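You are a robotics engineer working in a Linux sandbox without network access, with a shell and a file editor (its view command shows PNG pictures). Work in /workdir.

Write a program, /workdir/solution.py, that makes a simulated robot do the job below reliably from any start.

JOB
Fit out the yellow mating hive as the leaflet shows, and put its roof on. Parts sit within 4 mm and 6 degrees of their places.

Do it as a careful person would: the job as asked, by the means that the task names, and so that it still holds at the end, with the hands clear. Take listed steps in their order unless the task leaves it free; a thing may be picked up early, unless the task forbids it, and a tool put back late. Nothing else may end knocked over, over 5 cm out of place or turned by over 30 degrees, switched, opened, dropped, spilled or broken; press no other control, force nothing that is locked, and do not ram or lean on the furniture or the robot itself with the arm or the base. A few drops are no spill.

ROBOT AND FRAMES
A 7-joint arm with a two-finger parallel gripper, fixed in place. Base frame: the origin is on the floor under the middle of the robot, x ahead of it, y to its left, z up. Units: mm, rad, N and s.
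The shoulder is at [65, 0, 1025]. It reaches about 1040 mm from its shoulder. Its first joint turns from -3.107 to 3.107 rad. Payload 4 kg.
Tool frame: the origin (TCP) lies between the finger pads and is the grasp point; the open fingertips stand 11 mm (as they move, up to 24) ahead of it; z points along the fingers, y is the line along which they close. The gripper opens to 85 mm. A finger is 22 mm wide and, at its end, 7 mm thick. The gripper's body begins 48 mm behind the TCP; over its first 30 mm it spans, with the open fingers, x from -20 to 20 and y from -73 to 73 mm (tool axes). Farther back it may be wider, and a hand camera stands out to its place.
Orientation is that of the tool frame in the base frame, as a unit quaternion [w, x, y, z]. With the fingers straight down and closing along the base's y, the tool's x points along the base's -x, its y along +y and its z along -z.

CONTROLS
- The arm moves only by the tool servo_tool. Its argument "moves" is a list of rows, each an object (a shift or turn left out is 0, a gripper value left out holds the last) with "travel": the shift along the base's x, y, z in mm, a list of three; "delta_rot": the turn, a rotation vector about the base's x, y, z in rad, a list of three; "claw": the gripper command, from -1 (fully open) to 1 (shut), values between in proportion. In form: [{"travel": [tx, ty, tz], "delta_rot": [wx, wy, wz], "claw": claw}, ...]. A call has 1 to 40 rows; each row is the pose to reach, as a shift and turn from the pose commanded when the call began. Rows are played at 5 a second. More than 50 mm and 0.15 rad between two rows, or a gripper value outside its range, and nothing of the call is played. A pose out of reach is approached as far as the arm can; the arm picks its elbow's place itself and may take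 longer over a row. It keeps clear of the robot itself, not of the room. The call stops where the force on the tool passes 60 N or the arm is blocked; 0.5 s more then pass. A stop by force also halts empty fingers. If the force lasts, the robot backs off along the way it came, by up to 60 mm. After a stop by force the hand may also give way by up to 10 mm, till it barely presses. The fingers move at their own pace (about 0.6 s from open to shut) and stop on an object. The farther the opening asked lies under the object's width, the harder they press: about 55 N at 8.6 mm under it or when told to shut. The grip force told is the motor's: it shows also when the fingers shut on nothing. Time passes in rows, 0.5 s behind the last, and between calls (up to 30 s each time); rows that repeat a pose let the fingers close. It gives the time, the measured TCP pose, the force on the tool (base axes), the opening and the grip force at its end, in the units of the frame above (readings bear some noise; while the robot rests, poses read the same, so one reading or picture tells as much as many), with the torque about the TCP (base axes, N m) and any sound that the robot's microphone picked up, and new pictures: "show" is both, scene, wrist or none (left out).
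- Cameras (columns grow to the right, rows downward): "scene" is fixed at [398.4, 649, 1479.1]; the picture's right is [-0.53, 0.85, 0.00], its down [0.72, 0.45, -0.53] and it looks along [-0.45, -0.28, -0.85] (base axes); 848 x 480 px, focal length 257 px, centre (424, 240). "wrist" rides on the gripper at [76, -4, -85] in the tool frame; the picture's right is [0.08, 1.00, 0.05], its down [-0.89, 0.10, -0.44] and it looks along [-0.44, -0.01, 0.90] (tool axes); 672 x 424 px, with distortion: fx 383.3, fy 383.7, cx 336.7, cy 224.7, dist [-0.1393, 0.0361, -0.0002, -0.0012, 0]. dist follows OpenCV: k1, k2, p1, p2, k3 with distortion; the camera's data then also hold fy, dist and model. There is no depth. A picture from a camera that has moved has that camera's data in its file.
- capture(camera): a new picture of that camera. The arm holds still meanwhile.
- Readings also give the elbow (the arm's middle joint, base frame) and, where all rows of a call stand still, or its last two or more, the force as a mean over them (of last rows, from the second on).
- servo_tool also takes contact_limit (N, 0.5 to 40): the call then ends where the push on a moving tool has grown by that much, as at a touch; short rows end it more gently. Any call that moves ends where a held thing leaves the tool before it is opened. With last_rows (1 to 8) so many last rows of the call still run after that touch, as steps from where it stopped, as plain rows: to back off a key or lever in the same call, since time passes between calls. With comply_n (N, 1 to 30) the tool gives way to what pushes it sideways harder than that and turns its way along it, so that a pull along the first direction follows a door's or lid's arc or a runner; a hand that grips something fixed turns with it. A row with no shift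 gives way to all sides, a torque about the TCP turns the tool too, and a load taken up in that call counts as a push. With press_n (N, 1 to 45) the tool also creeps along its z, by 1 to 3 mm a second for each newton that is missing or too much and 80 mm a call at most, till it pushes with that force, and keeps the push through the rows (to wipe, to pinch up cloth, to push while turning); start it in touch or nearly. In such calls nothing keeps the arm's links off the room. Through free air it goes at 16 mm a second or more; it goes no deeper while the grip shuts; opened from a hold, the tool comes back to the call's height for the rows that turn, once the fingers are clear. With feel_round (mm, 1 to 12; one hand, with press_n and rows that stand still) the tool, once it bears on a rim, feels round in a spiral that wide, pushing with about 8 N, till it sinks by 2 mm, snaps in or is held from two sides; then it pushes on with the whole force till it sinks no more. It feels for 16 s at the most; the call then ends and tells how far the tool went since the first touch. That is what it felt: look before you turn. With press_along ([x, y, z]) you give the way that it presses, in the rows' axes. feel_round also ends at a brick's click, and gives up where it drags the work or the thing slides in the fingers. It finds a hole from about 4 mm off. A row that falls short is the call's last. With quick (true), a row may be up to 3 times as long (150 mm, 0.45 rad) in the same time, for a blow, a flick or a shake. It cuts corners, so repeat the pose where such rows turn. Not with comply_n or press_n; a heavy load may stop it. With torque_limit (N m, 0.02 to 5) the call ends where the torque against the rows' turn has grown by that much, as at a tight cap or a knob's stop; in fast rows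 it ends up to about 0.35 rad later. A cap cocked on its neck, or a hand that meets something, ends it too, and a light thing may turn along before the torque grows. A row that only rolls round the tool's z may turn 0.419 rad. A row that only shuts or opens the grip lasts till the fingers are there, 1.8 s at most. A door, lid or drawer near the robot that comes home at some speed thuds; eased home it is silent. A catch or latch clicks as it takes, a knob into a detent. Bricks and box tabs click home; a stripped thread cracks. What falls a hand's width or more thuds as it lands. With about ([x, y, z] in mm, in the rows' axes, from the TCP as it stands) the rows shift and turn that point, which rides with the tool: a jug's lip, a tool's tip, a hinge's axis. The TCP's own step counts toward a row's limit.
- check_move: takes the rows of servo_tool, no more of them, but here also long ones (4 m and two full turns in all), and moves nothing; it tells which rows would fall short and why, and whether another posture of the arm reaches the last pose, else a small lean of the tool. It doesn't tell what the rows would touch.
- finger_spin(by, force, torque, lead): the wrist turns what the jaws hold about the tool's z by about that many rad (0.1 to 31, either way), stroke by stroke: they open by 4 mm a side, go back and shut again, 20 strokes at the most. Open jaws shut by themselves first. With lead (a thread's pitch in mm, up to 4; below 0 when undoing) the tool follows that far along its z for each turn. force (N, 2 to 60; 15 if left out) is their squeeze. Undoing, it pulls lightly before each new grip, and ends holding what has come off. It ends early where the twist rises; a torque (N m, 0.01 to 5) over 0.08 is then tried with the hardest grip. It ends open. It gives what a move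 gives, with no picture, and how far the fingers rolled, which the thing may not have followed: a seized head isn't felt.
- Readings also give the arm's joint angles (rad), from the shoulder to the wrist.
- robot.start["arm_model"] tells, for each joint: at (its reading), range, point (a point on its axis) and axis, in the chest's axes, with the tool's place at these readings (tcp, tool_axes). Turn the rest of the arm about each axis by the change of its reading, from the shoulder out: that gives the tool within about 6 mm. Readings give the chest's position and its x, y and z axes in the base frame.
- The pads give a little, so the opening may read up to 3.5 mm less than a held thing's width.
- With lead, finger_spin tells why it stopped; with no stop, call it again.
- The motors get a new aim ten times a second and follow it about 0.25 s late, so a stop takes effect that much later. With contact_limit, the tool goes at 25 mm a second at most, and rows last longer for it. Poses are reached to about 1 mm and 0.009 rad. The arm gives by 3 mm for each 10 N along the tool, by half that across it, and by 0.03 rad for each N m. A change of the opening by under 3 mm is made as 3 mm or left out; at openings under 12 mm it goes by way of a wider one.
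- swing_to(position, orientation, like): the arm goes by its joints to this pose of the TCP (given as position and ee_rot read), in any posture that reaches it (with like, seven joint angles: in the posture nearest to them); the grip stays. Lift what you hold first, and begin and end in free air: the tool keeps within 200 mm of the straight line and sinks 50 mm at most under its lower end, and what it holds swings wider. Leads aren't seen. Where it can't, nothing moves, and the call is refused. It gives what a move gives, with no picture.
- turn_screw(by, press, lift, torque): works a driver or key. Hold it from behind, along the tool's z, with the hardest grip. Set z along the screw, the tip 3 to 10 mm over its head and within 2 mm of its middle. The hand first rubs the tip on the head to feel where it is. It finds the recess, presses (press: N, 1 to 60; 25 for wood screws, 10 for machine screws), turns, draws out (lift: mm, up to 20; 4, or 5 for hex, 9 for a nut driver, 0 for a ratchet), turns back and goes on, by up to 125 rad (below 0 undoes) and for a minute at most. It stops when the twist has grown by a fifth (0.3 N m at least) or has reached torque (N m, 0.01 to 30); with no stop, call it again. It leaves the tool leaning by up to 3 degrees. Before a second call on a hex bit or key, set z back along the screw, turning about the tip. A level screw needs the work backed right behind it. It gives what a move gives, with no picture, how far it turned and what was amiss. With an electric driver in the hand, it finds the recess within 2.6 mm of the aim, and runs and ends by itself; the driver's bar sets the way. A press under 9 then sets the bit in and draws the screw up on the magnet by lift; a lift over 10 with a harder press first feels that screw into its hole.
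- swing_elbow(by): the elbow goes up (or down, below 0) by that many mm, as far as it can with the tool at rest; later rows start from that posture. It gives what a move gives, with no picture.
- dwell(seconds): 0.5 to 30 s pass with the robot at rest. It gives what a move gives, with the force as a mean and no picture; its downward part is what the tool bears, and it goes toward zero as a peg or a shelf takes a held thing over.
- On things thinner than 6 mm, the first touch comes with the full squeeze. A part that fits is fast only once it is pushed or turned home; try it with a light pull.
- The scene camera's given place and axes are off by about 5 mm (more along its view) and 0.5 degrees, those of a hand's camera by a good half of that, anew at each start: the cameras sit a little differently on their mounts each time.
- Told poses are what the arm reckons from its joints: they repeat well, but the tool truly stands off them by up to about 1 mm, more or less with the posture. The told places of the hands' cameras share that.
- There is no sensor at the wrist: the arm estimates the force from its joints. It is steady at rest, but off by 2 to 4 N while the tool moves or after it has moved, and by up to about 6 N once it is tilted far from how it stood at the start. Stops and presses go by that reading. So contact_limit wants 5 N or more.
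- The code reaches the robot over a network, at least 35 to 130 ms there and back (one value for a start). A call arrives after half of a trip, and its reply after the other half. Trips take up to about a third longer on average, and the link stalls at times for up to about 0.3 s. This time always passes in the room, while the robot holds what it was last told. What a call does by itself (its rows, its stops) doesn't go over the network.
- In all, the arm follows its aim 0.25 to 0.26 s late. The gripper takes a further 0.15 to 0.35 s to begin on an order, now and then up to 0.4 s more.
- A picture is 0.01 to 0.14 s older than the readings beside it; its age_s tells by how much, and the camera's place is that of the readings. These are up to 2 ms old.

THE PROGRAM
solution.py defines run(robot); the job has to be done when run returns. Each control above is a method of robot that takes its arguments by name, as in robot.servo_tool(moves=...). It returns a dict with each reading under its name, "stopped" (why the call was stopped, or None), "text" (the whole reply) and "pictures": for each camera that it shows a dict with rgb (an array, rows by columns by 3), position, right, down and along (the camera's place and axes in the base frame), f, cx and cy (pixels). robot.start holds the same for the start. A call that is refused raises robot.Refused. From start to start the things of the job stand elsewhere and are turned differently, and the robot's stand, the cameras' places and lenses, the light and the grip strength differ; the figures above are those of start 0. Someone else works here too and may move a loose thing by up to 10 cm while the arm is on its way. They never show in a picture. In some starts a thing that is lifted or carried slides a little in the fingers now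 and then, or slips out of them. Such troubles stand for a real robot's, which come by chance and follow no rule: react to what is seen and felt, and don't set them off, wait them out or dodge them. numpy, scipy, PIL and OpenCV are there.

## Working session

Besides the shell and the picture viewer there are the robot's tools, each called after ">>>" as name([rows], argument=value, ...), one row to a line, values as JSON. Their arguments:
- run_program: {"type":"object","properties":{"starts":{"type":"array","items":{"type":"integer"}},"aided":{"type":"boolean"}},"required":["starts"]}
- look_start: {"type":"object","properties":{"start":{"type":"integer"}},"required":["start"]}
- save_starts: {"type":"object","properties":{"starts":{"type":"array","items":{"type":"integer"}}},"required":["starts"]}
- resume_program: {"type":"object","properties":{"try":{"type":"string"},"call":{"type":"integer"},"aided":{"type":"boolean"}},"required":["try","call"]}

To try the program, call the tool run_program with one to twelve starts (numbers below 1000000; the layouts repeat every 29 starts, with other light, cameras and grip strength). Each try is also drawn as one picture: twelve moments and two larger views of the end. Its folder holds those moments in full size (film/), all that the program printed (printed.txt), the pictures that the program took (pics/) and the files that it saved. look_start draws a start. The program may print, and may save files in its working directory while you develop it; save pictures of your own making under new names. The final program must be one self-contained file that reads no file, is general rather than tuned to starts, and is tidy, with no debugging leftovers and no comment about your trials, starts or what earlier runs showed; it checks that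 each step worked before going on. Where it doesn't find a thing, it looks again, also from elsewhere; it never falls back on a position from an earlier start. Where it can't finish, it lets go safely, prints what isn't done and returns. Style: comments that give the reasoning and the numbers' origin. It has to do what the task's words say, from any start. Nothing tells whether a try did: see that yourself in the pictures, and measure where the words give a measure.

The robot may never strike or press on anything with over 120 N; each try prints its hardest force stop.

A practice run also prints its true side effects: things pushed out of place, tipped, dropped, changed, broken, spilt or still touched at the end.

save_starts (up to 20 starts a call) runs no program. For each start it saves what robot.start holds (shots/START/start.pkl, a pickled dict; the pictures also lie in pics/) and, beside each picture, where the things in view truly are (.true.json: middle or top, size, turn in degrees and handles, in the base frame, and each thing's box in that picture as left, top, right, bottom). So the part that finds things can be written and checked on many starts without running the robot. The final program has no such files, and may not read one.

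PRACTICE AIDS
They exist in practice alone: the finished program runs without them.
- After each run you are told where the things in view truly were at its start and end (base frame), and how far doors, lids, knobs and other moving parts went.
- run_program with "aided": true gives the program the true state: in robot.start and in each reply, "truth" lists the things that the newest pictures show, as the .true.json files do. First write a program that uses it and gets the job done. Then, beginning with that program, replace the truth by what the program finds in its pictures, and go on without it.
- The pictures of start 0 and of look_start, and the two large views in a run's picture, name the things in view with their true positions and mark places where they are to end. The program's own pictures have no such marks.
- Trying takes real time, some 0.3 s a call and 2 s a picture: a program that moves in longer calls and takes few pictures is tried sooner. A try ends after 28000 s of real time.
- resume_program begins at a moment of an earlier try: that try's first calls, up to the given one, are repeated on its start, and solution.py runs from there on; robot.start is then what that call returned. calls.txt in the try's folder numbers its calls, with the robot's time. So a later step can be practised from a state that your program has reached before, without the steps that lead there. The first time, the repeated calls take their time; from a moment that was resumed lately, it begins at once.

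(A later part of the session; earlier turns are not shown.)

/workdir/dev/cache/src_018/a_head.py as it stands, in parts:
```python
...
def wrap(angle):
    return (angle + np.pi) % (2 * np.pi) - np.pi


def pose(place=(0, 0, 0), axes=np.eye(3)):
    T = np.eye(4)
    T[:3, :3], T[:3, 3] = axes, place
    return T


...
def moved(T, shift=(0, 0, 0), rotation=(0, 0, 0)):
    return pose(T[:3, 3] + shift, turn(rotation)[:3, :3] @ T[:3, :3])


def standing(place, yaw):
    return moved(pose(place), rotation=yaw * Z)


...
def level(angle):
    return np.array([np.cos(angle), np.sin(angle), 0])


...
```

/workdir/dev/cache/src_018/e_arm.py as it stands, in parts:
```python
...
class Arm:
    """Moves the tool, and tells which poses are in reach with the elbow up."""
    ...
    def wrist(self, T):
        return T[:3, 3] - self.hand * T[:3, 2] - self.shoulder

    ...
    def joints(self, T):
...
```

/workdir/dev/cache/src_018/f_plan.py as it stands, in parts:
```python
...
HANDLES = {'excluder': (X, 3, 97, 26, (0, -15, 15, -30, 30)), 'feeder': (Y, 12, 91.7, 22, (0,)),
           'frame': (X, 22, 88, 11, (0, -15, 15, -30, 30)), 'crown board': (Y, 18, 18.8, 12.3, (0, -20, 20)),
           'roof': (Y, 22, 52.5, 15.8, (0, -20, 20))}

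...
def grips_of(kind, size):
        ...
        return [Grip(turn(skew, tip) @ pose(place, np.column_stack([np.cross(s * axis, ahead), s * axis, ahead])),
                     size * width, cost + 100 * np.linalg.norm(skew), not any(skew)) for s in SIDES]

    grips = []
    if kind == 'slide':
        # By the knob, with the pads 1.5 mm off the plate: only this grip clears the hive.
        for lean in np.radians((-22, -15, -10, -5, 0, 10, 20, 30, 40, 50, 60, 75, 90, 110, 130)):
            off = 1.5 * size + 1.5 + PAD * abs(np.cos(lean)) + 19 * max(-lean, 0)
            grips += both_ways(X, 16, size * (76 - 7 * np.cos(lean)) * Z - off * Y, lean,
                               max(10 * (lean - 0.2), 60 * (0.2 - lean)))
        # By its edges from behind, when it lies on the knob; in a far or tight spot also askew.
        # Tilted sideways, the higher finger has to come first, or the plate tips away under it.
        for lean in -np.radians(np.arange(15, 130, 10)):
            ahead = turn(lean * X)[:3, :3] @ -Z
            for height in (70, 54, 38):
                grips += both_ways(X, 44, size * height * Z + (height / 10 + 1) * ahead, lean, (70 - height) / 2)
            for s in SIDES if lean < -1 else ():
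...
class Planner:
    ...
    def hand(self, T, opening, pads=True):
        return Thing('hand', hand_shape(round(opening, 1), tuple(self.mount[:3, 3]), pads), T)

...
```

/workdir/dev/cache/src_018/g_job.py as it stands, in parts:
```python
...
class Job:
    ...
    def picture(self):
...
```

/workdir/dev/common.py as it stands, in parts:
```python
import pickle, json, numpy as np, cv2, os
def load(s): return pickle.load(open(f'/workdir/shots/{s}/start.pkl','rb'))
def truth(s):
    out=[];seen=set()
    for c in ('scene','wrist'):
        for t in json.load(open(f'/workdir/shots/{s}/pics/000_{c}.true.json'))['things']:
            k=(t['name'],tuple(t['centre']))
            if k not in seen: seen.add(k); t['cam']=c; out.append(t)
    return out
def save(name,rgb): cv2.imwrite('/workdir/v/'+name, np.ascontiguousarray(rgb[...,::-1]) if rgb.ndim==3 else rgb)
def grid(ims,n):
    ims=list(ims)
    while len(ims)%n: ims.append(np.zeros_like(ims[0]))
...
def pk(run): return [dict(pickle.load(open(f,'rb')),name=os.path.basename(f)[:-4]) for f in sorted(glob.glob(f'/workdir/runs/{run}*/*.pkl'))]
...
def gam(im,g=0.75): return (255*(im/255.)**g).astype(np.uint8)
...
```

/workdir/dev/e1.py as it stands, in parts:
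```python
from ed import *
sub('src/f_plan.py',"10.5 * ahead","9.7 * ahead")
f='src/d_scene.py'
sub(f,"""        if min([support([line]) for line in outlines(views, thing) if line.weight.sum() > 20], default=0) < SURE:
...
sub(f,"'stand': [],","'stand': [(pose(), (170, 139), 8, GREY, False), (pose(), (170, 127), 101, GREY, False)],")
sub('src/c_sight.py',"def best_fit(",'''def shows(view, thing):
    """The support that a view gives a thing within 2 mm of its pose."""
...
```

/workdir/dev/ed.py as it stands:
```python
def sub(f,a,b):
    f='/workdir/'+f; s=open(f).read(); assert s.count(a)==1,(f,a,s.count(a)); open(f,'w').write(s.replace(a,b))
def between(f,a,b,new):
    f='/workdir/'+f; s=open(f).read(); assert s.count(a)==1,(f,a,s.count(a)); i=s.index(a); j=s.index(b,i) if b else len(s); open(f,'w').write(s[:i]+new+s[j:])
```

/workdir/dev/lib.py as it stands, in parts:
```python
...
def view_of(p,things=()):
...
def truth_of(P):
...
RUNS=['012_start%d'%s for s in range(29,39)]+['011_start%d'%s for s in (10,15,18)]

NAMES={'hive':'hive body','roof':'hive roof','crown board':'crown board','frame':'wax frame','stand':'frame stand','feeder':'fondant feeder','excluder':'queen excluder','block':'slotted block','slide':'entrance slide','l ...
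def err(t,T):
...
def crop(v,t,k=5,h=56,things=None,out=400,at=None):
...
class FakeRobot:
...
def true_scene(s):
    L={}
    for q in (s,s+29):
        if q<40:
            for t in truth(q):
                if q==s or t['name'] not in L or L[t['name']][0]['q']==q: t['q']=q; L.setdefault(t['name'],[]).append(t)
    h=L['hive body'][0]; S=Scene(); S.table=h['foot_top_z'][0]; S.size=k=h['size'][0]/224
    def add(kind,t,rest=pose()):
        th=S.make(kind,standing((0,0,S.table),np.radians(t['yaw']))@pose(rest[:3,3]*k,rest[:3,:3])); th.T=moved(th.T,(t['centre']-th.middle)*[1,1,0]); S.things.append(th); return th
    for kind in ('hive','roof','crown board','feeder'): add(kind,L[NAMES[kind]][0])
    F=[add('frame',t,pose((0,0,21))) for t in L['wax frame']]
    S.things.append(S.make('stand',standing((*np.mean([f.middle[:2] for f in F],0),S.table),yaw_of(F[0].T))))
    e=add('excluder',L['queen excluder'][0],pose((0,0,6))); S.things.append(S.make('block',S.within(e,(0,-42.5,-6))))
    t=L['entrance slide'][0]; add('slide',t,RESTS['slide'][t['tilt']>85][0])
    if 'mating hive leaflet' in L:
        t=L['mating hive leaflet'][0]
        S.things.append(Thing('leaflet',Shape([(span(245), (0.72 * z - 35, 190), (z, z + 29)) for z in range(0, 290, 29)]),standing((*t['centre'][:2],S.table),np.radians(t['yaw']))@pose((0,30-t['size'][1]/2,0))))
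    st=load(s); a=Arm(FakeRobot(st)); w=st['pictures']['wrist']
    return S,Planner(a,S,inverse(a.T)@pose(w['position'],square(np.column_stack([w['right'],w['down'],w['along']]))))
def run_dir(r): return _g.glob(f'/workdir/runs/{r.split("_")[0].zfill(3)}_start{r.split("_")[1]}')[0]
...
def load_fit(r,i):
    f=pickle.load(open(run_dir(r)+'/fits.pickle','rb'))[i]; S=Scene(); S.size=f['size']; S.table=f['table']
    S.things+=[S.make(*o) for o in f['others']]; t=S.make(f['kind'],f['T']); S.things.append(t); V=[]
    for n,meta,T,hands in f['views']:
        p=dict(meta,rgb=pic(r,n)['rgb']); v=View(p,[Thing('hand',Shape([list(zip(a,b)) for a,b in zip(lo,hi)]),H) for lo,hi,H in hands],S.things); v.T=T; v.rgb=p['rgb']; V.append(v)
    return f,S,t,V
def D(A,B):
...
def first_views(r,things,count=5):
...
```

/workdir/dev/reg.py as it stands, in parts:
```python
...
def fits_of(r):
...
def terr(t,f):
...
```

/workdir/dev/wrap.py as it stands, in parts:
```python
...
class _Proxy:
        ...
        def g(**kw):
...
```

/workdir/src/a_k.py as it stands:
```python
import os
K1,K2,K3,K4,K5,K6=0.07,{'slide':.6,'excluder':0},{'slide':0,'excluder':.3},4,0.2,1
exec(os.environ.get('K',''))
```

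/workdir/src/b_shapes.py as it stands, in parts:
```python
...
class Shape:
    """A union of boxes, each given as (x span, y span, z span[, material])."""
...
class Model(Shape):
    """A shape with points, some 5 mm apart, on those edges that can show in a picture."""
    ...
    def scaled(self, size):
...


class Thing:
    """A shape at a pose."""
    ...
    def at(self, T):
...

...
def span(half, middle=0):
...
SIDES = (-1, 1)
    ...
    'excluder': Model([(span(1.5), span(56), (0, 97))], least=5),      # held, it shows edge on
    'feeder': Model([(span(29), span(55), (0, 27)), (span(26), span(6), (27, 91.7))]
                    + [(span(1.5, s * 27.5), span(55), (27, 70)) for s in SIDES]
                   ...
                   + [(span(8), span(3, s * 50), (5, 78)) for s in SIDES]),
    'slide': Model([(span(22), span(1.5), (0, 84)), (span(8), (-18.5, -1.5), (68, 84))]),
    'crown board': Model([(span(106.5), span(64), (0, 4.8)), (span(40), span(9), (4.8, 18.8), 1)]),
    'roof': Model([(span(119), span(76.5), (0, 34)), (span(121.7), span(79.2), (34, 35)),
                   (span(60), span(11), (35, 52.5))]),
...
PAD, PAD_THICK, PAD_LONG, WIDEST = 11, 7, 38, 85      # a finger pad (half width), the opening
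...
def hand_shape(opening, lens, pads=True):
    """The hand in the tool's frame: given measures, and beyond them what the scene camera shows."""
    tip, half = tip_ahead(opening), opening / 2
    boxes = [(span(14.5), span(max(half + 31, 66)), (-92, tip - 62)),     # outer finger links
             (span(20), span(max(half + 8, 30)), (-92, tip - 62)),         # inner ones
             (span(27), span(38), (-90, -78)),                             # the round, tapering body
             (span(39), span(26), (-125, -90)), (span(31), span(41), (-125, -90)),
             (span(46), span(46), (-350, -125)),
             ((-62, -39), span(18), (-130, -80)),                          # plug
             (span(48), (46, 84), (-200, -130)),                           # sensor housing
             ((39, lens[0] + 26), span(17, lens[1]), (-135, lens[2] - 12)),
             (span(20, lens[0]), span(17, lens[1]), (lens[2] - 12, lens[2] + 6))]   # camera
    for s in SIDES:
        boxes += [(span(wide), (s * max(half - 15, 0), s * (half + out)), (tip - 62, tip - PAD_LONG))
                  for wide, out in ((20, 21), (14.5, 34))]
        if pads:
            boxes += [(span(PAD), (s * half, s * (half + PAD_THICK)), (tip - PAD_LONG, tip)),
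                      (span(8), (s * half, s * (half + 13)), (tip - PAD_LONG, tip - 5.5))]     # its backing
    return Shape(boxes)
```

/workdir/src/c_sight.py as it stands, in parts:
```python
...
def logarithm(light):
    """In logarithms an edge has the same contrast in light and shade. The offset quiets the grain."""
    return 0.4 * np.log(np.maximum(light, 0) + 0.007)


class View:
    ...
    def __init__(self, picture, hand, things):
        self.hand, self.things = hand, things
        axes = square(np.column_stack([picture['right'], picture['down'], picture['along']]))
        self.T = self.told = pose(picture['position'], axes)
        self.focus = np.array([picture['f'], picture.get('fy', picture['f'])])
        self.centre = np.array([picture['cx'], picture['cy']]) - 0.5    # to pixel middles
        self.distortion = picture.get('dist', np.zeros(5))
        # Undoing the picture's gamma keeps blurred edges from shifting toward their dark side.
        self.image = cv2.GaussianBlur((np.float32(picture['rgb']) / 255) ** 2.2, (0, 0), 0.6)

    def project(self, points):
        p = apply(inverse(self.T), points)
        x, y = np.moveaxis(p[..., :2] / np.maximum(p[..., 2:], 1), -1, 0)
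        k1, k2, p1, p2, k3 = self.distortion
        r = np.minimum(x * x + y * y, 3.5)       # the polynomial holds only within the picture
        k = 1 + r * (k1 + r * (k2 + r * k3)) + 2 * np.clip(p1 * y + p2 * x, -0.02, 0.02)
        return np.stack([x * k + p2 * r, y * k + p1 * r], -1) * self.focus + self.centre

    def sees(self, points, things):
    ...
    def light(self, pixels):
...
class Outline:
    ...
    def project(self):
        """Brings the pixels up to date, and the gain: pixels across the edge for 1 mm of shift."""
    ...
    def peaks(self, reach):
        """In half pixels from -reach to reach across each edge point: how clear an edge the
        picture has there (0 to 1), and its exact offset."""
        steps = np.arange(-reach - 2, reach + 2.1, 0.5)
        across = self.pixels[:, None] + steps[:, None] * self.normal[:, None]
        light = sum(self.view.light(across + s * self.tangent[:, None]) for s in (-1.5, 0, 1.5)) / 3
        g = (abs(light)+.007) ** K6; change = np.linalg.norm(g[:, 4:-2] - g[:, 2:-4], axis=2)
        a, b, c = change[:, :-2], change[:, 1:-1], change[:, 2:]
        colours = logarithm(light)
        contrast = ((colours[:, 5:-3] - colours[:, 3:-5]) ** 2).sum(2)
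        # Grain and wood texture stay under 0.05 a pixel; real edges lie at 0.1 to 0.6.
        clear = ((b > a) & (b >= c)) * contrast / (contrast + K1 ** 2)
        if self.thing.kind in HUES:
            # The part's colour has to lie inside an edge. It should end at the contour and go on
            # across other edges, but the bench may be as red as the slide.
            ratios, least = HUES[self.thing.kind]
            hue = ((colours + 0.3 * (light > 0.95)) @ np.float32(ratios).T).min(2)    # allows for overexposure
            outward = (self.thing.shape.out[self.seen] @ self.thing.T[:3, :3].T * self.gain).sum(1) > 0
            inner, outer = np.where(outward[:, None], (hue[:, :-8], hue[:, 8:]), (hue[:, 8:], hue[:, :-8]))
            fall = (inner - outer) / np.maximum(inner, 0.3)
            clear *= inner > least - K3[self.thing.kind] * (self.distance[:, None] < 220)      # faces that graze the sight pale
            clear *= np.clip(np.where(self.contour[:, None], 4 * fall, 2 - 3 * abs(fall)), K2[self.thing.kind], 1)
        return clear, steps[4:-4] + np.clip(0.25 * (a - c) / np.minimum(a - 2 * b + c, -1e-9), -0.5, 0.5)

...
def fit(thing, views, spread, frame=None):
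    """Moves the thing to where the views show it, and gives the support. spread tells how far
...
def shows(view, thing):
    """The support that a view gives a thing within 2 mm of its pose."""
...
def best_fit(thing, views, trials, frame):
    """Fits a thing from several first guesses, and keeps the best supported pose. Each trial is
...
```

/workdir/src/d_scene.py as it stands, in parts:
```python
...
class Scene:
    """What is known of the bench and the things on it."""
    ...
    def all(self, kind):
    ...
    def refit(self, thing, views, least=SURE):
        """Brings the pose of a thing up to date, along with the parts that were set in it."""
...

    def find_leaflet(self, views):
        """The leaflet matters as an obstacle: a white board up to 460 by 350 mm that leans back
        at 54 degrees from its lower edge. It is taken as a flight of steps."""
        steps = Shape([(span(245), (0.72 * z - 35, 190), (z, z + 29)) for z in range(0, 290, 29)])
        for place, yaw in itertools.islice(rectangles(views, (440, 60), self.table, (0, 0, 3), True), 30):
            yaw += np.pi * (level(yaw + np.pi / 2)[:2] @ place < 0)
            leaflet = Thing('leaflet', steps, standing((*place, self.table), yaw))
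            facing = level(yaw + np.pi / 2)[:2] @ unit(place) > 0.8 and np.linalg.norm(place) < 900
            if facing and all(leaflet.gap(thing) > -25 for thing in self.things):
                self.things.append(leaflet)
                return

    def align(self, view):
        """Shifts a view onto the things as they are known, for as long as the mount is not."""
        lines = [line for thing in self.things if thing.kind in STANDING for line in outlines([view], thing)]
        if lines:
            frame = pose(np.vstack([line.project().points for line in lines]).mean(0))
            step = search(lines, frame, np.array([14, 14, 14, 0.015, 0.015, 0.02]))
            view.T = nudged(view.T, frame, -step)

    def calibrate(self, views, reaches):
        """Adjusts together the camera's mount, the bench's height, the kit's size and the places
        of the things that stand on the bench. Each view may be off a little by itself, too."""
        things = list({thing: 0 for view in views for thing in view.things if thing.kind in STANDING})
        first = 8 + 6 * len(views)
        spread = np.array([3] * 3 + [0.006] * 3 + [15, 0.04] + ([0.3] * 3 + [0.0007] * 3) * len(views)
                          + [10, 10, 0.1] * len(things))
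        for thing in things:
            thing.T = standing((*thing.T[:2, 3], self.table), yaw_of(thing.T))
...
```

```bash
cd /workdir/dev && export OMP_NUM_THREADS=1 && python - <<'E'
from ed import *
f='src/c_sight.py'
sub(f,"0.4 * np.log(np.maximum(light, 0) + 0.007)","np.log(np.maximum(light, 0) + 25)")
between(f,"        # Undoing the picture's gamma","\n    def project(self, points)","        self.image = cv2.GaussianBlur(np.float32(picture['rgb']), (0, 0), 0.6)\n")
sub(f,"g = (abs(light)+.007) ** K6; change = np.linalg.norm(g[:, 4:-2] - g[:, 2:-4], axis=2)","change = np.linalg.norm(light[:, 4:-2] - light[:, 2:-4], axis=2)")
sub('src/a_k.py',"4,0.2,1","4,0.35,1")
E
python reg.py sli,exc rc 018; cat > show2.py <<'E'
# show2.py run_start:fit[:zoom[:view]] ...   raw | refitted with the present code
from reg import *
rows=[]
for a in sys.argv[1:]:
    r,i,*z=a.split(':'); i=int(i); f,S,t,V=load_fit(r,i); v=V[int(z[1]) if len(z)>1 else -1]; m=t.middle; t.T=f['T0']
    if fits_of(r)[i][2][0]=='r': S.refit(t,V,-1)
    else: best_fit(t,V,f['trials'],f['frame'])
    print(a,terr(t,f),[round(shows(w,t),2) for w in V],'from',terr(t.at(f['T0']),f))
    h=int(z[0]); k=max(1,round(300/h)); c=lambda L: crop(v,t,k,h,L,340,m)
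    rows+=[lab(c([t.at(pose((0,0,9999)))]),a),c([t])]
save('a.png',grid(rows,4))
E
python show2.py 18_3:52:130 18_3:46:130 18_5:57:150 18_10:1:150:2 18_9:8:150:2 18_5:51:100
```

```text
('excluder', 'c._') 28 shows [0.64 0.66 0.72] err old [1.  3.5 5.5] new [1.1 3.1 5.4]
    low  far 18_3:4=5.4 18_3:2=5.3 18_2:5=3.1 18_4:2=3.1 18_2:9=2.6
('excluder', 'r.inspect') 26 shows [0.31 0.45 0.6 ] err old [1.5 2.8 3.9] new [1.2 1.7 3.1]
    low 18_2:0=0.31  far 18_2:12=3.1 18_2:0=2.9
('excluder', 'r.take') 13 shows [0.23 0.38 0.62] err old [1.2 3.  4. ] new [1.  1.8 2.3]
    low 18_10:1=0.23 18_3:1=0.35  far
('slide', 'c._') 46 shows [0.07 0.31 0.55] err old [2.  5.8 7.1] new [1.8 5.2 5.9]
    low 18_3:58=0.07 18_3:52=0.17 18_3:54=0.21 18_3:50=0.27  far 18_3:60=5.9 18_3:56=5.8 18_5:57=5.5 18_3:50=5.3 18_3:52=5.2
('slide', 'r.inspect') 41 shows [0.32 0.47 0.62] err old [1.6 2.5 3.8] new [1.1 1.9 2.7]
    low 18_11:40=0.32 18_11:42=0.37  far 18_0:48=2.7
('slide', 'r.take') 23 shows [0.27 0.47 0.59] err old [1.1 3.  4.9] new [1.  2.4 3.1]
    low 18_7:43=0.27 18_7:41=0.31  far 18_12:51=3.1 18_0:49=2.7
18_3:52:130 [-0.45  1.15  5.05  0.41] [np.float64(0.17)] from [-4.74 -2.22 -3.2   0.46]
18_3:46:130 [0.4  0.9  5.04 0.09] [np.float64(0.43)] from [-2.29 -0.83 -2.35  0.1 ]
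18_5:57:150 [-0.66  1.01 -5.35 -0.77] [np.float64(0.55)] from [-0.46  1.05 -5.58 -0.82]
18_10:1:150:2 [ 0.51 -0.01  0.7   0.15] [np.float64(0.75), np.float64(0.82), np.float64(0.23)] from [ 0.61 -0.24  0.41  0.1 ]
18_9:8:150:2 [ 1.61  1.06  1.27 -0.25] [np.float64(0.47), np.float64(0.61), np.float64(0.47)] from [ 2.98  2.09  1.53 -0.25]
18_5:51:100 [ 0.7  -0.34 -5.1   0.64] [np.float64(0.58)] from [ 0.48 -0.36 -0.08  0.66]
```

View /workdir/v/a.png

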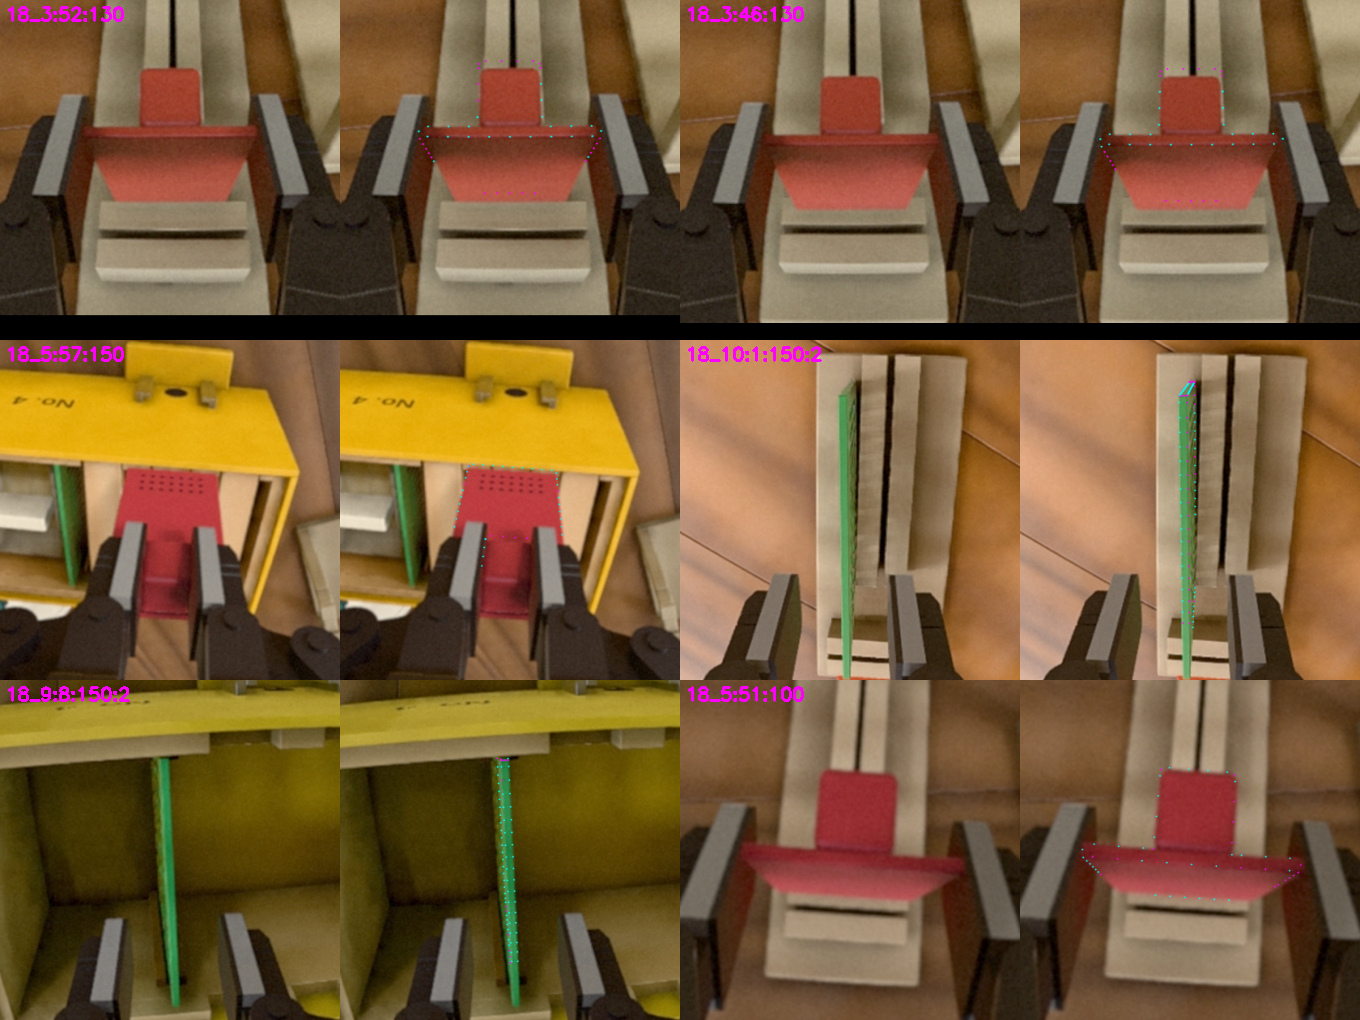

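```bash
cd /workdir/dev && export OMP_NUM_THREADS=1 && python - <<'E'
from lib import *
D_={}
for s in range(40):
    try: T=truth(s)
    except Exception: continue
    k=[t for t in T if t['name']=='hive body'][0]['size'][0]/224
    for t in T: D_.setdefault(t['name'],[]).append(np.array(t['size'])/k)
for n in NAMES.values(): print(n,np.mean(D_[n],0),np.std(D_[n],0))
from ed import *
sub('src/b_shapes.py',"""        boxes += [(span(wide), (s * max(half - 15, 0), s * (half + out)), (tip - 62, tip - PAD_LONG))
                  for wide, out in ((20, 21), (14.5, 34))]""","""        boxes += [(span(wide), (s * max(half - inward, 0), s * (half + out)), (tip - 62, tip - back))
                  for wide, inward, out, back in ((20, 15, 0, 52), (20, 0, 21, PAD_LONG), (14.5, 0, 34, PAD_LONG))]""")
E
cat > knob.py <<'E'
from reg import *
C=[]
for r in ['18_%d'%s for s in (0,3,4,5,6,7,9,10,12)]:
    last=None
    for i,k,tag in fits_of(r):
        if k!='slide': continue
        if tag=='r.take' or tag[0]=='c' and last=='r.take':
            f,S,t,V=load_fit(r,i)
            if tag[0]=='c': t.T=f['trials'][0][0]
            e=terr(t,f); t.T=moved(t.T,-e[:3]*[.5,.5,1]); C.append((S,t,t.T,V[-1]))
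        last=tag
def ev(L=18.5,top=84,bot=68,w=8,H=84):
    M=Model([(span(22), span(1.5), (0, H)), (span(w), (-L, -1.5), (bot, top))]); R=[]
    for S,t,T,v in C: t.shape=M.scaled(S.size); t.T=T; R.append(fit(t,[v],(1.5,1.5,1,.02,.02,.02)))
    return round(np.mean(R),3)
for n,vals in dict(L=(17,17.5,18,18.5,19),top=(81,82,83,84),bot=(66,67,68,69,70),w=(7.5,7.75,8,8.25)).items(): print(n,[(v,float(ev(**{n:v}))) for v in vals])
E
python knob.py
```

```text
hive body [224.   168.87 116.05] [0.   0.47 0.32]
hive roof [244.02 159.03  53.1 ] [0.53 0.22 0.31]
crown board [212.93 128.02  19.08] [0.5  0.39 0.3 ]
wax frame [ 22.05 128.98  88.01] [0.31 0.36 0.34]
frame stand [169.93 139.06 103.94] [0.5  0.42 0.39]
fondant feeder [ 58.   109.96  92.05] [0.38 0.34 0.31]
queen excluder [  3.13 111.93  97.12] [0.07 0.35 0.33]
slotted block [ 80.01 210.24  28.13] [0.29 0.53 0.33]
entrance slide [43.96 19.44 84.02] [0.3  0.29 0.29]
mating hive leaflet [443.34 203.53 280.03] [14.23  6.61  8.93]
L [(17, 0.621), (17.5, 0.622), (18, 0.601), (18.5, 0.589), (19, 0.58)]
top [(81, 0.589), (82, 0.604), (83, 0.615), (84, 0.589)]
bot [(66, 0.597), (67, 0.596), (68, 0.589), (69, 0.579), (70, 0.582)]
w [(7.5, 0.572), (7.75, 0.586), (8, 0.589), (8.25, 0.581)]
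```

```bash
cd /workdir && grep -A13 MEASURED runs/018_start8/log.txt; grep -h "leaflet" runs/018_*/log.txt; grep -A75 "fit51 " runs/018_start12/log.txt | grep -v "^  hold\|swing\|find" | cut -c1-165 | head -50
```

```text
MEASURED table 746.3 size 0.9376 (210.0) mount [-2.6 -1.6 -2.2 | -0.1 0.0 -0.0] 
   roof [ 671.3  213.4  770.9] 107 ERR -0.7,-0.6,0.9/-0.2 tilt 0 
   crown board [ 526.4   99.   755.1] 122 ERR 0.4,-0.0,1.1/0.2 tilt 0 
   hive [ 489.8  439.1  800.7] 151 ERR 0.8,0.1,0.7/-0.5 tilt 0 
   frame [ 310.7  525.7  807.5] 123 ERR 0.7,-2.3,0.5/-0.2 tilt 0 
   frame [ 283.3  568.2  807.2] 123 ERR 1.3,-2.8,0.2/0.1 tilt 0 
   frame [ 255.4  611.7  807.1] 123 ERR 1.4,-3.3,0.1/-0.1 tilt 0 
   stand [ 282.1  571.9  795. ] 123 ERR 0.1,0.9,1.0/-0.1 tilt 0 
   feeder [733.6 -29.6 789.3] 71 ERR 0.6,0.4,0.3/-0.1 tilt 0 
   excluder [ 292.4  736.2  796.7] 119 ERR 2.4,-5.8,-0.3/2.5 tilt 1 
   block [ 254.8  726.2  759.4] -64 ERR 0.8,0.2,0.4/-0.3 tilt 0 
   slide [ 152.9  769.8  748.2] -142 ERR 2.9,-4.2,-0.8/-0.2 tilt 76 
   leaflet [ 533.5  591.5  891.3] -35 ERR -272.5,61.5,22.3/26.0 tilt 0 
   robot [   20.1    69.6  1324.9] 0 
   leaflet [ 599.4  706.8  888.7] -50 ERR 1.4,32.8,21.7/2.0 tilt 0 
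   leaflet [ 658.1  563.8  881.4] -60 ERR 8.1,-4.2,2.4/-1.0 tilt 0 
   leaflet [ 746.4  541.8  883.9] -50 ERR 5.4,8.8,4.9/2.0 tilt 0 
   leaflet [ 755.5  567.5  893.2] -35 ERR -37.5,-19.5,5.2/16.0 tilt 0 
   leaflet [ 452.5  636.5  883.4] -35 ERR 0.5,11.5,11.4/-2.0 tilt 0 
   leaflet [ 536.5  699.5  876.4] -35 ERR 1.5,10.5,12.4/1.0 tilt 0 
   leaflet [ 855.8  323.5  883.9] -70 ERR 12.8,8.5,12.9/2.0 tilt 0 
   leaflet [ 637.8  710.4  881.7] -40 ERR 2.8,3.4,3.7/2.0 tilt 0 
   leaflet [ 645.8  696.8  893.1] -45 ERR 8.8,7.8,8.1/2.0 tilt 0 
   leaflet [ 748.1  503.8  884.6] -60 ERR 19.1,2.8,14.6/-2.0 tilt 0 
   leaflet [ 533.5  591.5  891.3] -35 ERR -272.5,61.5,22.3/26.0 tilt 0 
   leaflet [ 782.4  553.8  894.9] -50 ERR 9.4,-0.2,1.9/2.0 tilt 0 
  fit51 slide r.take [208, 210, 214] 0.59(56) 0.43(54) 0.58(57) [0.9 1.2 0.5 | 0.8 -0.8 -0.1] ERR 0.0,1.0,-2.9/2.7 tilt 2
   #215 t479 line [ 166.  603.  870.] e [ 0.  -0.  -0.5] [ 1.4 -4.1  1.5] F [1.6, 0.8, 3.1] w 39.6
   #216 t482 line [ 171.  605.  839.] e [ 0.  -0.3 -0.5] [ 1.9 -6.   1.4] F [0.2, 1.5, 2.3] w 39.6
   #217 t483 grip [ 171.  605.  840.] e [ 0.  -0.3  0.6] [ 0.8 -2.2  1.5] F [1.8, 0.2, 4.6] w 15.6
   #218 t486 line [ 171.  606.  884.] e [-0.1 -0.1 -0.2] [ 1.4 -4.1  1.5] F [-0.9, 0.4, 0.9] w 15.1
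PUT cpu 49
   #219 t490 line [ 171.  606.  969.] e [-0.1  0.1 -0.4] [ 1.4 -4.1  1.5] F [1.2, 1.3, 0.2] w 15.1
  fit52 slide c._ [221] 0.28(21) [0.0 1.2 0.5 | 0.1 -0.0 0.0] ERR -0.5,-0.4,-1.5/0.1 tilt 1
  fit53 hive r.look [221] 0.78(423) [-0.1 0.1 0.1 | -0.0 0.0 0.0] ERR 0.1,-0.5,0.4/0.3 tilt 0
   #222 t496 line [ 606.  502.  941.] e [-9.1 -8.4 51.8] [ 3.1 -3.6 -3.2] F [1.5, 1.6, 3.5] w 15.1 stopped in row 3: TOUCH
TROUBLE stopped in row 3: the force on the tool changed by as much as was asked; the commanded pose now lies on the row's line, as far along as the tool got
TAKE_STOCK cpu 49
   #223 t497 grip [ 605.  501.  940.] e [-0.2 -0.1  0.2] [ 4.2 -5.  -3.2] F [2.5, 1.8, 5.0] w 15.1
   #224 t499 line [ 598.  494.  969.] e [ 0.5 -0.2 -0.3] [ 3.5 -3.1 -3.1] F [0.7, 0.2, 0.8] w 15.1
PUT cpu 59
  fit54 slide c._ [236] 0.52(25) [0.1 -1.7 -0.6 | -0.2 -0.0 -0.0] ERR -0.2,-0.0,-1.7/0.2 tilt 1
  fit55 hive r.look [236] 0.78(417) [0.0 -0.1 -0.2 | -0.1 0.0 -0.1] ERR 0.2,-0.2,0.4/0.3 tilt 0
   #237 t527 line [ 605.  501.  942.] e [-9.  -8.3 52.2] [-2.7  4.2  0.8] F [1.7, 1.5, 1.2] w 15.1 stopped in row 3: TOUCH
TROUBLE stopped in row 3: the force on the tool changed by as much as was asked; the commanded pose now lies on the row's line, as far along as the tool got
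TAKE_STOCK cpu 60
   #238 t528 grip [ 605.  501.  942.] e [-0.  -0.2 -0. ] [-3.9  4.2  0.1] F [1.7, 1.6, 1.0] w 15.1
   #239 t530 line [ 598.  494.  969.] e [ 0.  -0.5 -0.6] [-1.3  3.   0.2] F [1.5, 2.1, 0.2] w 15.1
PUT_BACK cpu 70
PUT cpu 70
   #252 t564 line [ 171.  606.  871.] e [ 0.1  0.3  2.7] [ 1.2 -2.8  3.1] F [1.7, 0.7, 6.1] w 15.1
   #253 t566 line [ 171.  606.  871.] e [ 0.1  0.5  6.9] [ 1.2 -2.8  3.1] F [0.8, 2.1, 3.3] w 15.1 stopped in row 3: TOUCH
  height 30.9 [ 0  0]
   #254 t567 line [ 171.  606.  878.] e [ 0.2  0.3  0.2] [ 1.7 -4.7  3.1] F [0.5, 1.2, -0.4] w 15.1
   #255 t568 line [ 170.  606.  875.] e [-0.2  0.4 -0.5] [ 1.7 -4.7  3.1] F [0.2, 1.1, 1.7] w 15.1
   #256 t570 line [ 171.  605.  871.] e [  0.1   0.2  38.9] [-0.7 -3.4  3. ] F [-0.5, 2.5, 3.6] w 15.1 stopped in row 6: TOUCH
  height 30.9 [ 0  0]
   #257 t571 line [ 170.  605.  878.] e [-0.2  0.2 -0.1] [ 1.2 -2.8  3.1] F [0.6, 2.4, 0.1] w 15.1
   #258 t572 line [ 170.  605.  875.] e [ 0.4 -0.1  0.2] [ 1.2 -2.8  3.1] F [1.4, 1.9, 1.1] w 15.1
   #259 t576 line [ 170.  605.  851.] e [  0.2   0.4  18.3] [ 1.2 -2.8  3.1] F [0.1, -0.7, 3.0] w 15.1 stopped in row 15: TOUCH
  height 10.3 [ 0  1]
   #260 t577 line [ 170.  604.  858.] e [ 0.1 -0.4  0.4] [ 1.2 -2.8  3.1] F [1.3, -0.1, 0.4] w 15.1
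   #261 t578 line [ 172.  606.  854.] e [ 0.2  0.3 -0.3] [ 0.6 -0.9  3.2] F [-1.2, 1.8, 1.7] w 15.1
   #262 t580 line [ 171.  606.  850.] e [-0.2  0.  18.1] [ 1.7 -4.7  3.1] F [2.2, 1.2, 2.9] w 15.1 stopped in row 6: TOUCH
  height 10.1 [ 0 -1]
   #263 t581 line [ 171.  605.  858.] e [-0.3 -0.4  0.1] [ 1.7 -4.7  3.1] F [1.2, 0.4, 1.5] w 15.1
   #264 t582 line [ 170.  606.  854.] e [ 0.2 -0.  -0.7] [ 1.7 -4.7  3.1] F [0.6, 0.3, 2.0] w 15.1
   #265 t584 line [ 170.  606.  851.] e [-0.   0.4 18.3] [ 1.2 -2.8  3.1] F [1.2, -0.6, 1.9] w 15.1 stopped in row 6: TOUCH
  height 10.3 [ 1  0]
   #266 t586 line [ 170.  606.  857.] e [-0.1 -0.3 -0.6] [ 1.2 -2.8  3.1] F [0.0, 1.6, 1.3] w 15.1
   #267 t586 line [ 171.  604.  854.] e [-0.2  0.  -0.7] [ 1.2 -2.8  3.1] F [0.8, -0.1, 0.9] w 15.1
   #268 t588 line [ 171.  605.  850.] e [-0.   0.2 17.9] [-0.7 -3.4  3. ] F [0.7, -0.4, 2.5] w 15.1 stopped in row 6: TOUCH
  height 10.0 [-1  0]
WITHDRAW cpu 70
   #269 t589 grip [ 171.  605.  850.] e [-0.   0.2 -0.1] [-0.7 -3.4  3. ] F [1.0, -0.1, 1.9] w 26.0
   #270 t592 line [ 164.  601.  895.] e [ 0.2  0.2  0.3] [-0.7 -3.4  3. ] F [-0.6, 0.9, 0.1] w 26.0
```

```bash
cd /workdir && ls runs/018_start12/film runs/018_start12; sed -n '220,224p' runs/018_start12/calls.txt | cut -c1-300; grep -A22 "fit57 " runs/018_start12/log.txt | grep "#" | cut -c1-165; cd dev; python - <<'E'
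from lib import *
st=pickle.load(open(run_dir('18_12')+'/start.pickle','rb')); a=Arm(FakeRobot(st))
for i in (52,58,60):
    f,S,t,V=load_fit('18_12',i); T=V[0].hand[0].T; print(a.shoulder,a.upper+a.lower,np.linalg.norm(a.wrist(T)),a.joints(T),T[:3,2],T[:3,0])
f,S,t,V=load_fit('18_12',52); W=first_views('18_12',[],5); U=first_views('18_8',[],5)
save('a.png',grid([gam(V[0].rgb),gam(W[2].rgb),gam(U[2].rgb),gam(U[3].rgb)],2))
E
```

```text
runs/018_start12:
calls.txt
film
film.png
fits.pickle
log.txt
pics
printed.txt
solution.py
start.pickle

runs/018_start12/film:
00_0s.png
01_52s.png
02_94s.png
03_121s.png
04_156s.png
05_198s.png
06_279s.png
07_348s.png
08_429s.png
09_533s.png
10_735s.png
11_866s.png
220 492.9 s swing_to
221 493.0 s capture
222 496.0 s servo_tool
223 496.8 s servo_tool
224 498.6 s servo_tool
   #281 t610 line [ 167.  599.  870.] e [-0.1 -0.2  0.1] [ 3.7 -4.5  0.4] F [0.3, 0.5, 2.2] w 39.3
   #282 t612 line [ 174.  603.  839.] e [ 0.7 -0.1 -0.2] [ 1.4 -2.9 -2.2] F [0.4, 1.7, 1.7] w 39.3
   #283 t614 grip [ 174.  603.  839.] e [ 0.6 -0.1 -0.3] [ 1.4 -2.9 -2.2] F [0.4, 1.5, 1.7] w 15.1
   #284 t616 line [ 174.  603.  884.] e [ 0.1 -0.1 -0. ] [ 3.3 -2.3 -2. ] F [-0.1, 1.5, 1.8] w 15.1
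   #285 t620 line [ 173.  603.  968.] e [-0.2 -0.6  0.1] [ 3.3 -2.3 -2. ] F [0.7, 2.1, -0.7] w 15.1
   #286 t624 swing [ 615.  509.  968.] e [ 0.4 -0.2 -0.4] [-4.5  3.4 -3.7] F [0.5, -0.1, 1.4] w 15.1
   #288 t628 line [ 615.  510.  888.] e [ 0.6  0.2  0.2] [-3.2  4.4 -3.1] F [0.6, 2.1, 0.2] w 15.1
   #290 t630 line [ 612.  507.  884.] e [ 0.4  0.3 -0.1] [-3.1  3.2 -4.6] F [0.3, 0.3, 0.0] w 15.1
   #291 t632 line [ 612.  507.  877.] e [-0.3 -0.  38.6] [ 4.5 -2.9  4.6] F [0.2, 1.5, 1.8] w 15.1 stopped in row 7: TOUCH
   #292 t633 line [ 612.  507.  884.] e [ 0.  -0.2 -0.3] [-1.9 -0.5 -3. ] F [0.4, 2.4, -0.2] w 15.1
   #294 t634 line [ 612.  507.  880.] e [ 0.3 -0.3 -0.6] [-2.8  1.4 -2.3] F [2.7, 2.1, 0.4] w 15.1
[  60.1    0.1 1024.7] 735.1892578635149 720.3937055175148 [ 0.74  1.04 -0.    0.41  0.01  1.51 -0.01] [ 0.14  0.12 -0.98] [0.73 0.66 0.18]
[  60.1    0.1 1024.7] 735.1892578635149 714.9181537130148 [ 0.74  1.02  0.    0.48  0.01  1.38 -0.01] [ 0.19  0.17 -0.97] [0.72 0.65 0.26]
[  60.1    0.1 1024.7] 735.1892578635149 692.4352471181046 [ 0.74  1.04 -0.    0.69  0.01  1.15 -0.01] [ 0.19  0.17 -0.97] [0.72 0.65 0.26]
```

View /workdir/v/a.png

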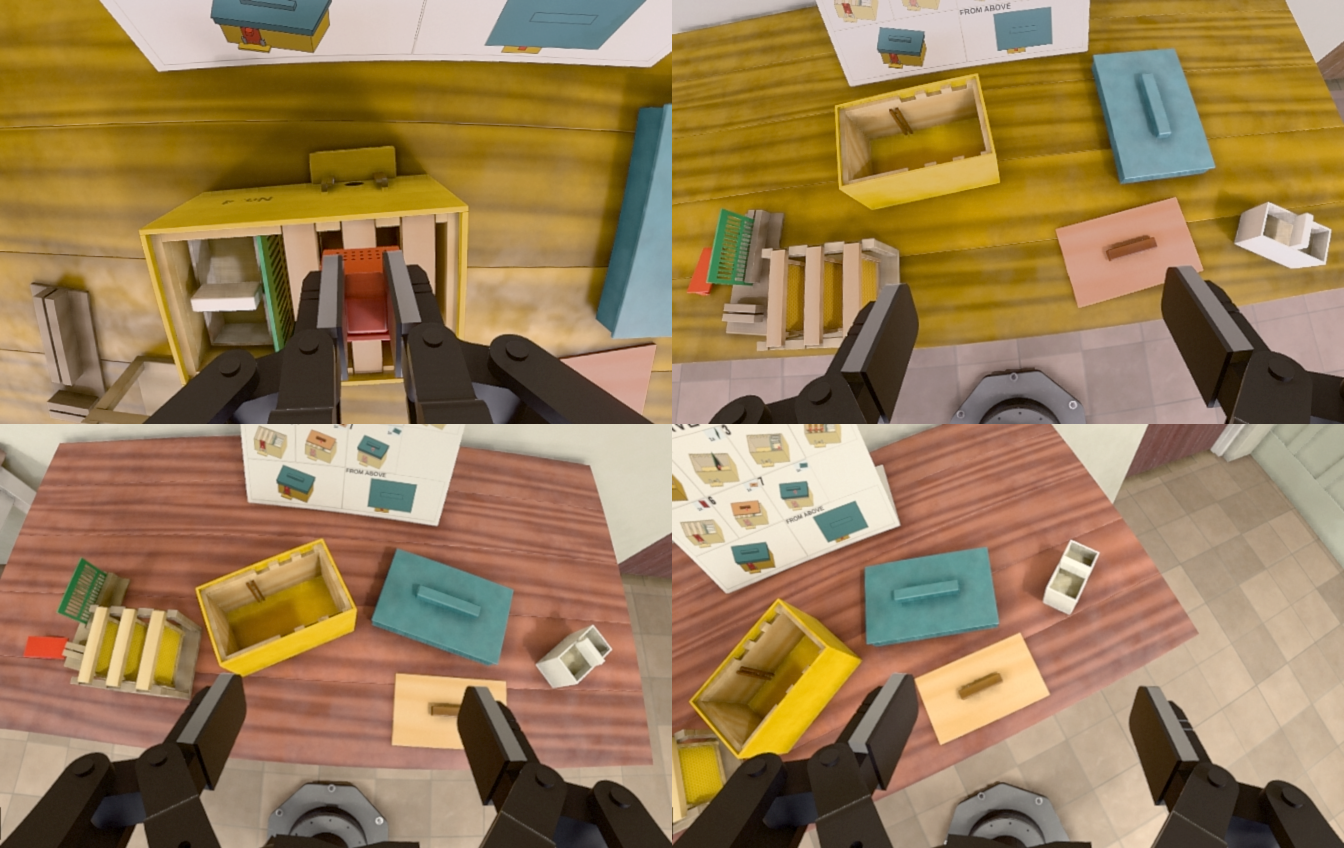

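```bash
cd /workdir/dev && export OMP_NUM_THREADS=1 && python - <<'E'
from ed import *
from lib import *
A=[]
for s in range(40):
    for t in truth(s):
        if 'leaflet' in t['name']:
            y=np.radians(t['yaw']+90); p=np.array(t['centre'])-level(y)*t['size'][1]/2; A.append((*t['size'],np.hypot(*p[:2]),np.arctan2(p[1],p[0]),wrap(y-np.arctan2(p[1],p[0]))))
print(len(A),np.min(A,0),np.max(A,0))
between('src/d_scene.py',"    def find_leaflet","    def align",'''    def find_leaflet(self, views):
        """The leaflet matters as an obstacle: a white board, 410 to 450 mm wide, that roughly faces
        the robot and leans back at 54 degrees. It is sought as the pose at which the pictures are
        bluer just inside its lower and side edges than just outside."""
        slope = np.array([0, 0.59, 0.81])
        pairs = np.array([[(x * X + 12 * slope, x * X - 14 * Y) for x in np.linspace(-185, 185, 7)]]
                         + [[(s * 195 * X + up * slope, s * 235 * X + up * slope) for up in range(20, 160, 20)]
                            for s in SIDES])
        random = np.random.default_rng(0)
        trials = random.uniform((500, -0.2, -0.6), (1000, 1.8, 0.6), (30000, 3))
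        for width in (25, 15, 8, 4):
            far, bearing, askew = trials.T[..., None]
            places, facings = far * np.exp(1j * bearing), np.exp(1j * (bearing + askew))
            flat = places + facings * (pairs.reshape(-1, 3) @ (-1j, 1, 0))
            points = np.dstack([flat.real, flat.imag, 0 * far + self.table + pairs[..., 2].ravel()])
            contrast = count = 0
            for view in views:
                blue = logarithm(view.light(view.project(points))[..., 2]).reshape(-1, *pairs.shape[:3])
                seen = view.sees(points.reshape(-1, 3), []).reshape(blue.shape).all(3)
                contrast += (np.clip(blue @ (1, -1), -0.4, 0.4) * seen).sum(2)
                count += seen.sum(2)
            best = trials[np.argsort(-(contrast / (count + 4)).min(1))[:60]]
            trials = np.repeat(best, 40, 0) + width * random.normal(size=(2400, 3)) / (1, 700, 200)
        far, bearing, askew = np.median(best[:20], 0)
        steps = Shape([(span(245), (0.72 * z - 10, 215), (z, z + 29)) for z in range(0, 290, 29)])
        self.things.append(Thing('leaflet', steps, standing(far * level(bearing) + self.table * Z, bearing + askew - np.pi / 2)))

''')
f='src/b_shapes.py'
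sub(f,"(span(8), (-18.5, -1.5), (68, 84))","(span(8), (-17.8, -1.5), (67, 83))")
sub(f,"(0, 4.8)), (span(40), span(9), (4.8, 18.8), 1)","(0, 5)), (span(40), span(9), (5, 19), 1)")
sub(f,"(27, 91.7)","(27, 92)")
between(f,"    'roof': Model(","}\n\nPAD,","""    'roof': Model([(span(119), span(76.5), (27, 34)), (span(122), span(79.5), (34, 35)), (span(60), span(11), (35, 53))]
                  + [(span(2, s * 117), span(76.5), (0, 27)) for s in SIDES]
                  + [(span(115), span(2, s * 74.5), (0, 27)) for s in SIDES]),
""")
f='src/f_plan.py'
sub(f,"91.7","92"); sub(f,"18, 18.8, 12.3","18, 19, 12.3"); sub(f,"22, 52.5, 15.8","22, 53, 16"); sub(f,"size * (76 - 7 * np.cos(lean))","size * (75 - 7 * np.cos(lean))")
E
cat > leaf.py <<'E'
from lib import *
import time
def rep(r,S,t,t0):
    L=S.things[-1]; T=standing(np.append(t['centre'][:2],S.table),np.radians(t['yaw']))@pose((0,-t['size'][1]/2,0)); print(r,D(T,L.T),'%.1fs'%(time.time()-t0))
for r in RUNS[:10]:
    P=pk(r); t=truth_of(P)['mating hive leaflet'][0]; S=Scene(); S.table=t['foot_top_z'][0]; V=[view_of(p) for p in P if 'scene' not in p['name']][:6]; t0=time.time(); S.find_leaflet(V); rep(r,S,t,t0)
for r in ['18_%d'%s for s in (0,2,3,4,5,6,7,8,9,10,11,12)]:
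    t=[t for f in pickle.load(open(run_dir(r)+'/fits.pickle','rb')) for t in f['truth'] if 'leaflet' in t['name']][0]; S=Scene(); S.table=t['foot_top_z'][0]; V=first_views(r,[]); t0=time.time(); S.find_leaflet(V); rep(r,S,t,t0)
E
python leaf.py
```

```text
6 [409.   187.   258.   675.95   0.54  -0.2 ] [453.   208.   286.   804.9    0.94   0.16]
012_start29 [4.6 3.3 0.0 | 0.0 0.0 0.9] 1.3s
012_start30 [115.9 91.6 0.0 | 0.0 0.0 22.9] 1.3s
012_start31 [3.0 12.7 0.0 | 0.0 0.0 1.1] 1.3s
012_start32 [-0.3 -0.0 0.0 | 0.0 0.0 2.0] 1.2s
012_start33 [10.0 7.4 0.0 | 0.0 0.0 0.0] 1.2s
012_start34 [3.3 -1.8 0.0 | 0.0 0.0 0.3] 1.2s
012_start35 [-8.7 9.6 0.0 | 0.0 0.0 0.6] 1.3s
012_start36 [-0.4 -1.4 0.0 | 0.0 0.0 -0.6] 1.3s
012_start37 [0.3 -4.2 0.0 | 0.0 0.0 -0.2] 1.3s
012_start38 [8.1 -5.8 0.0 | 0.0 0.0 -0.4] 1.3s
18_0 [6.3 3.0 0.0 | 0.0 0.0 3.4] 1.0s
18_2 [-2.0 0.4 0.0 | 0.0 0.0 -0.2] 1.0s
18_3 [8.6 -10.9 0.0 | 0.0 0.0 1.1] 1.0s
18_4 [8.4 10.5 0.0 | 0.0 0.0 0.1] 0.9s
18_5 [-0.3 -8.2 0.0 | 0.0 0.0 0.4] 1.0s
18_6 [-6.2 5.1 0.0 | 0.0 0.0 0.4] 1.0s
18_7 [-7.6 -3.0 0.0 | 0.0 0.0 -0.6] 1.0s
18_8 [2.7 4.0 0.0 | 0.0 0.0 0.5] 1.1s
18_9 [-1.8 6.4 0.0 | 0.0 0.0 2.0] 1.0s
18_10 [-1.2 -5.8 0.0 | 0.0 0.0 0.5] 1.1s
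18_11 [-0.4 1.8 0.0 | 0.0 0.0 -0.3] 1.0s
18_12 [-6.4 -5.3 0.0 | 0.0 0.0 -0.0] 1.1s
```

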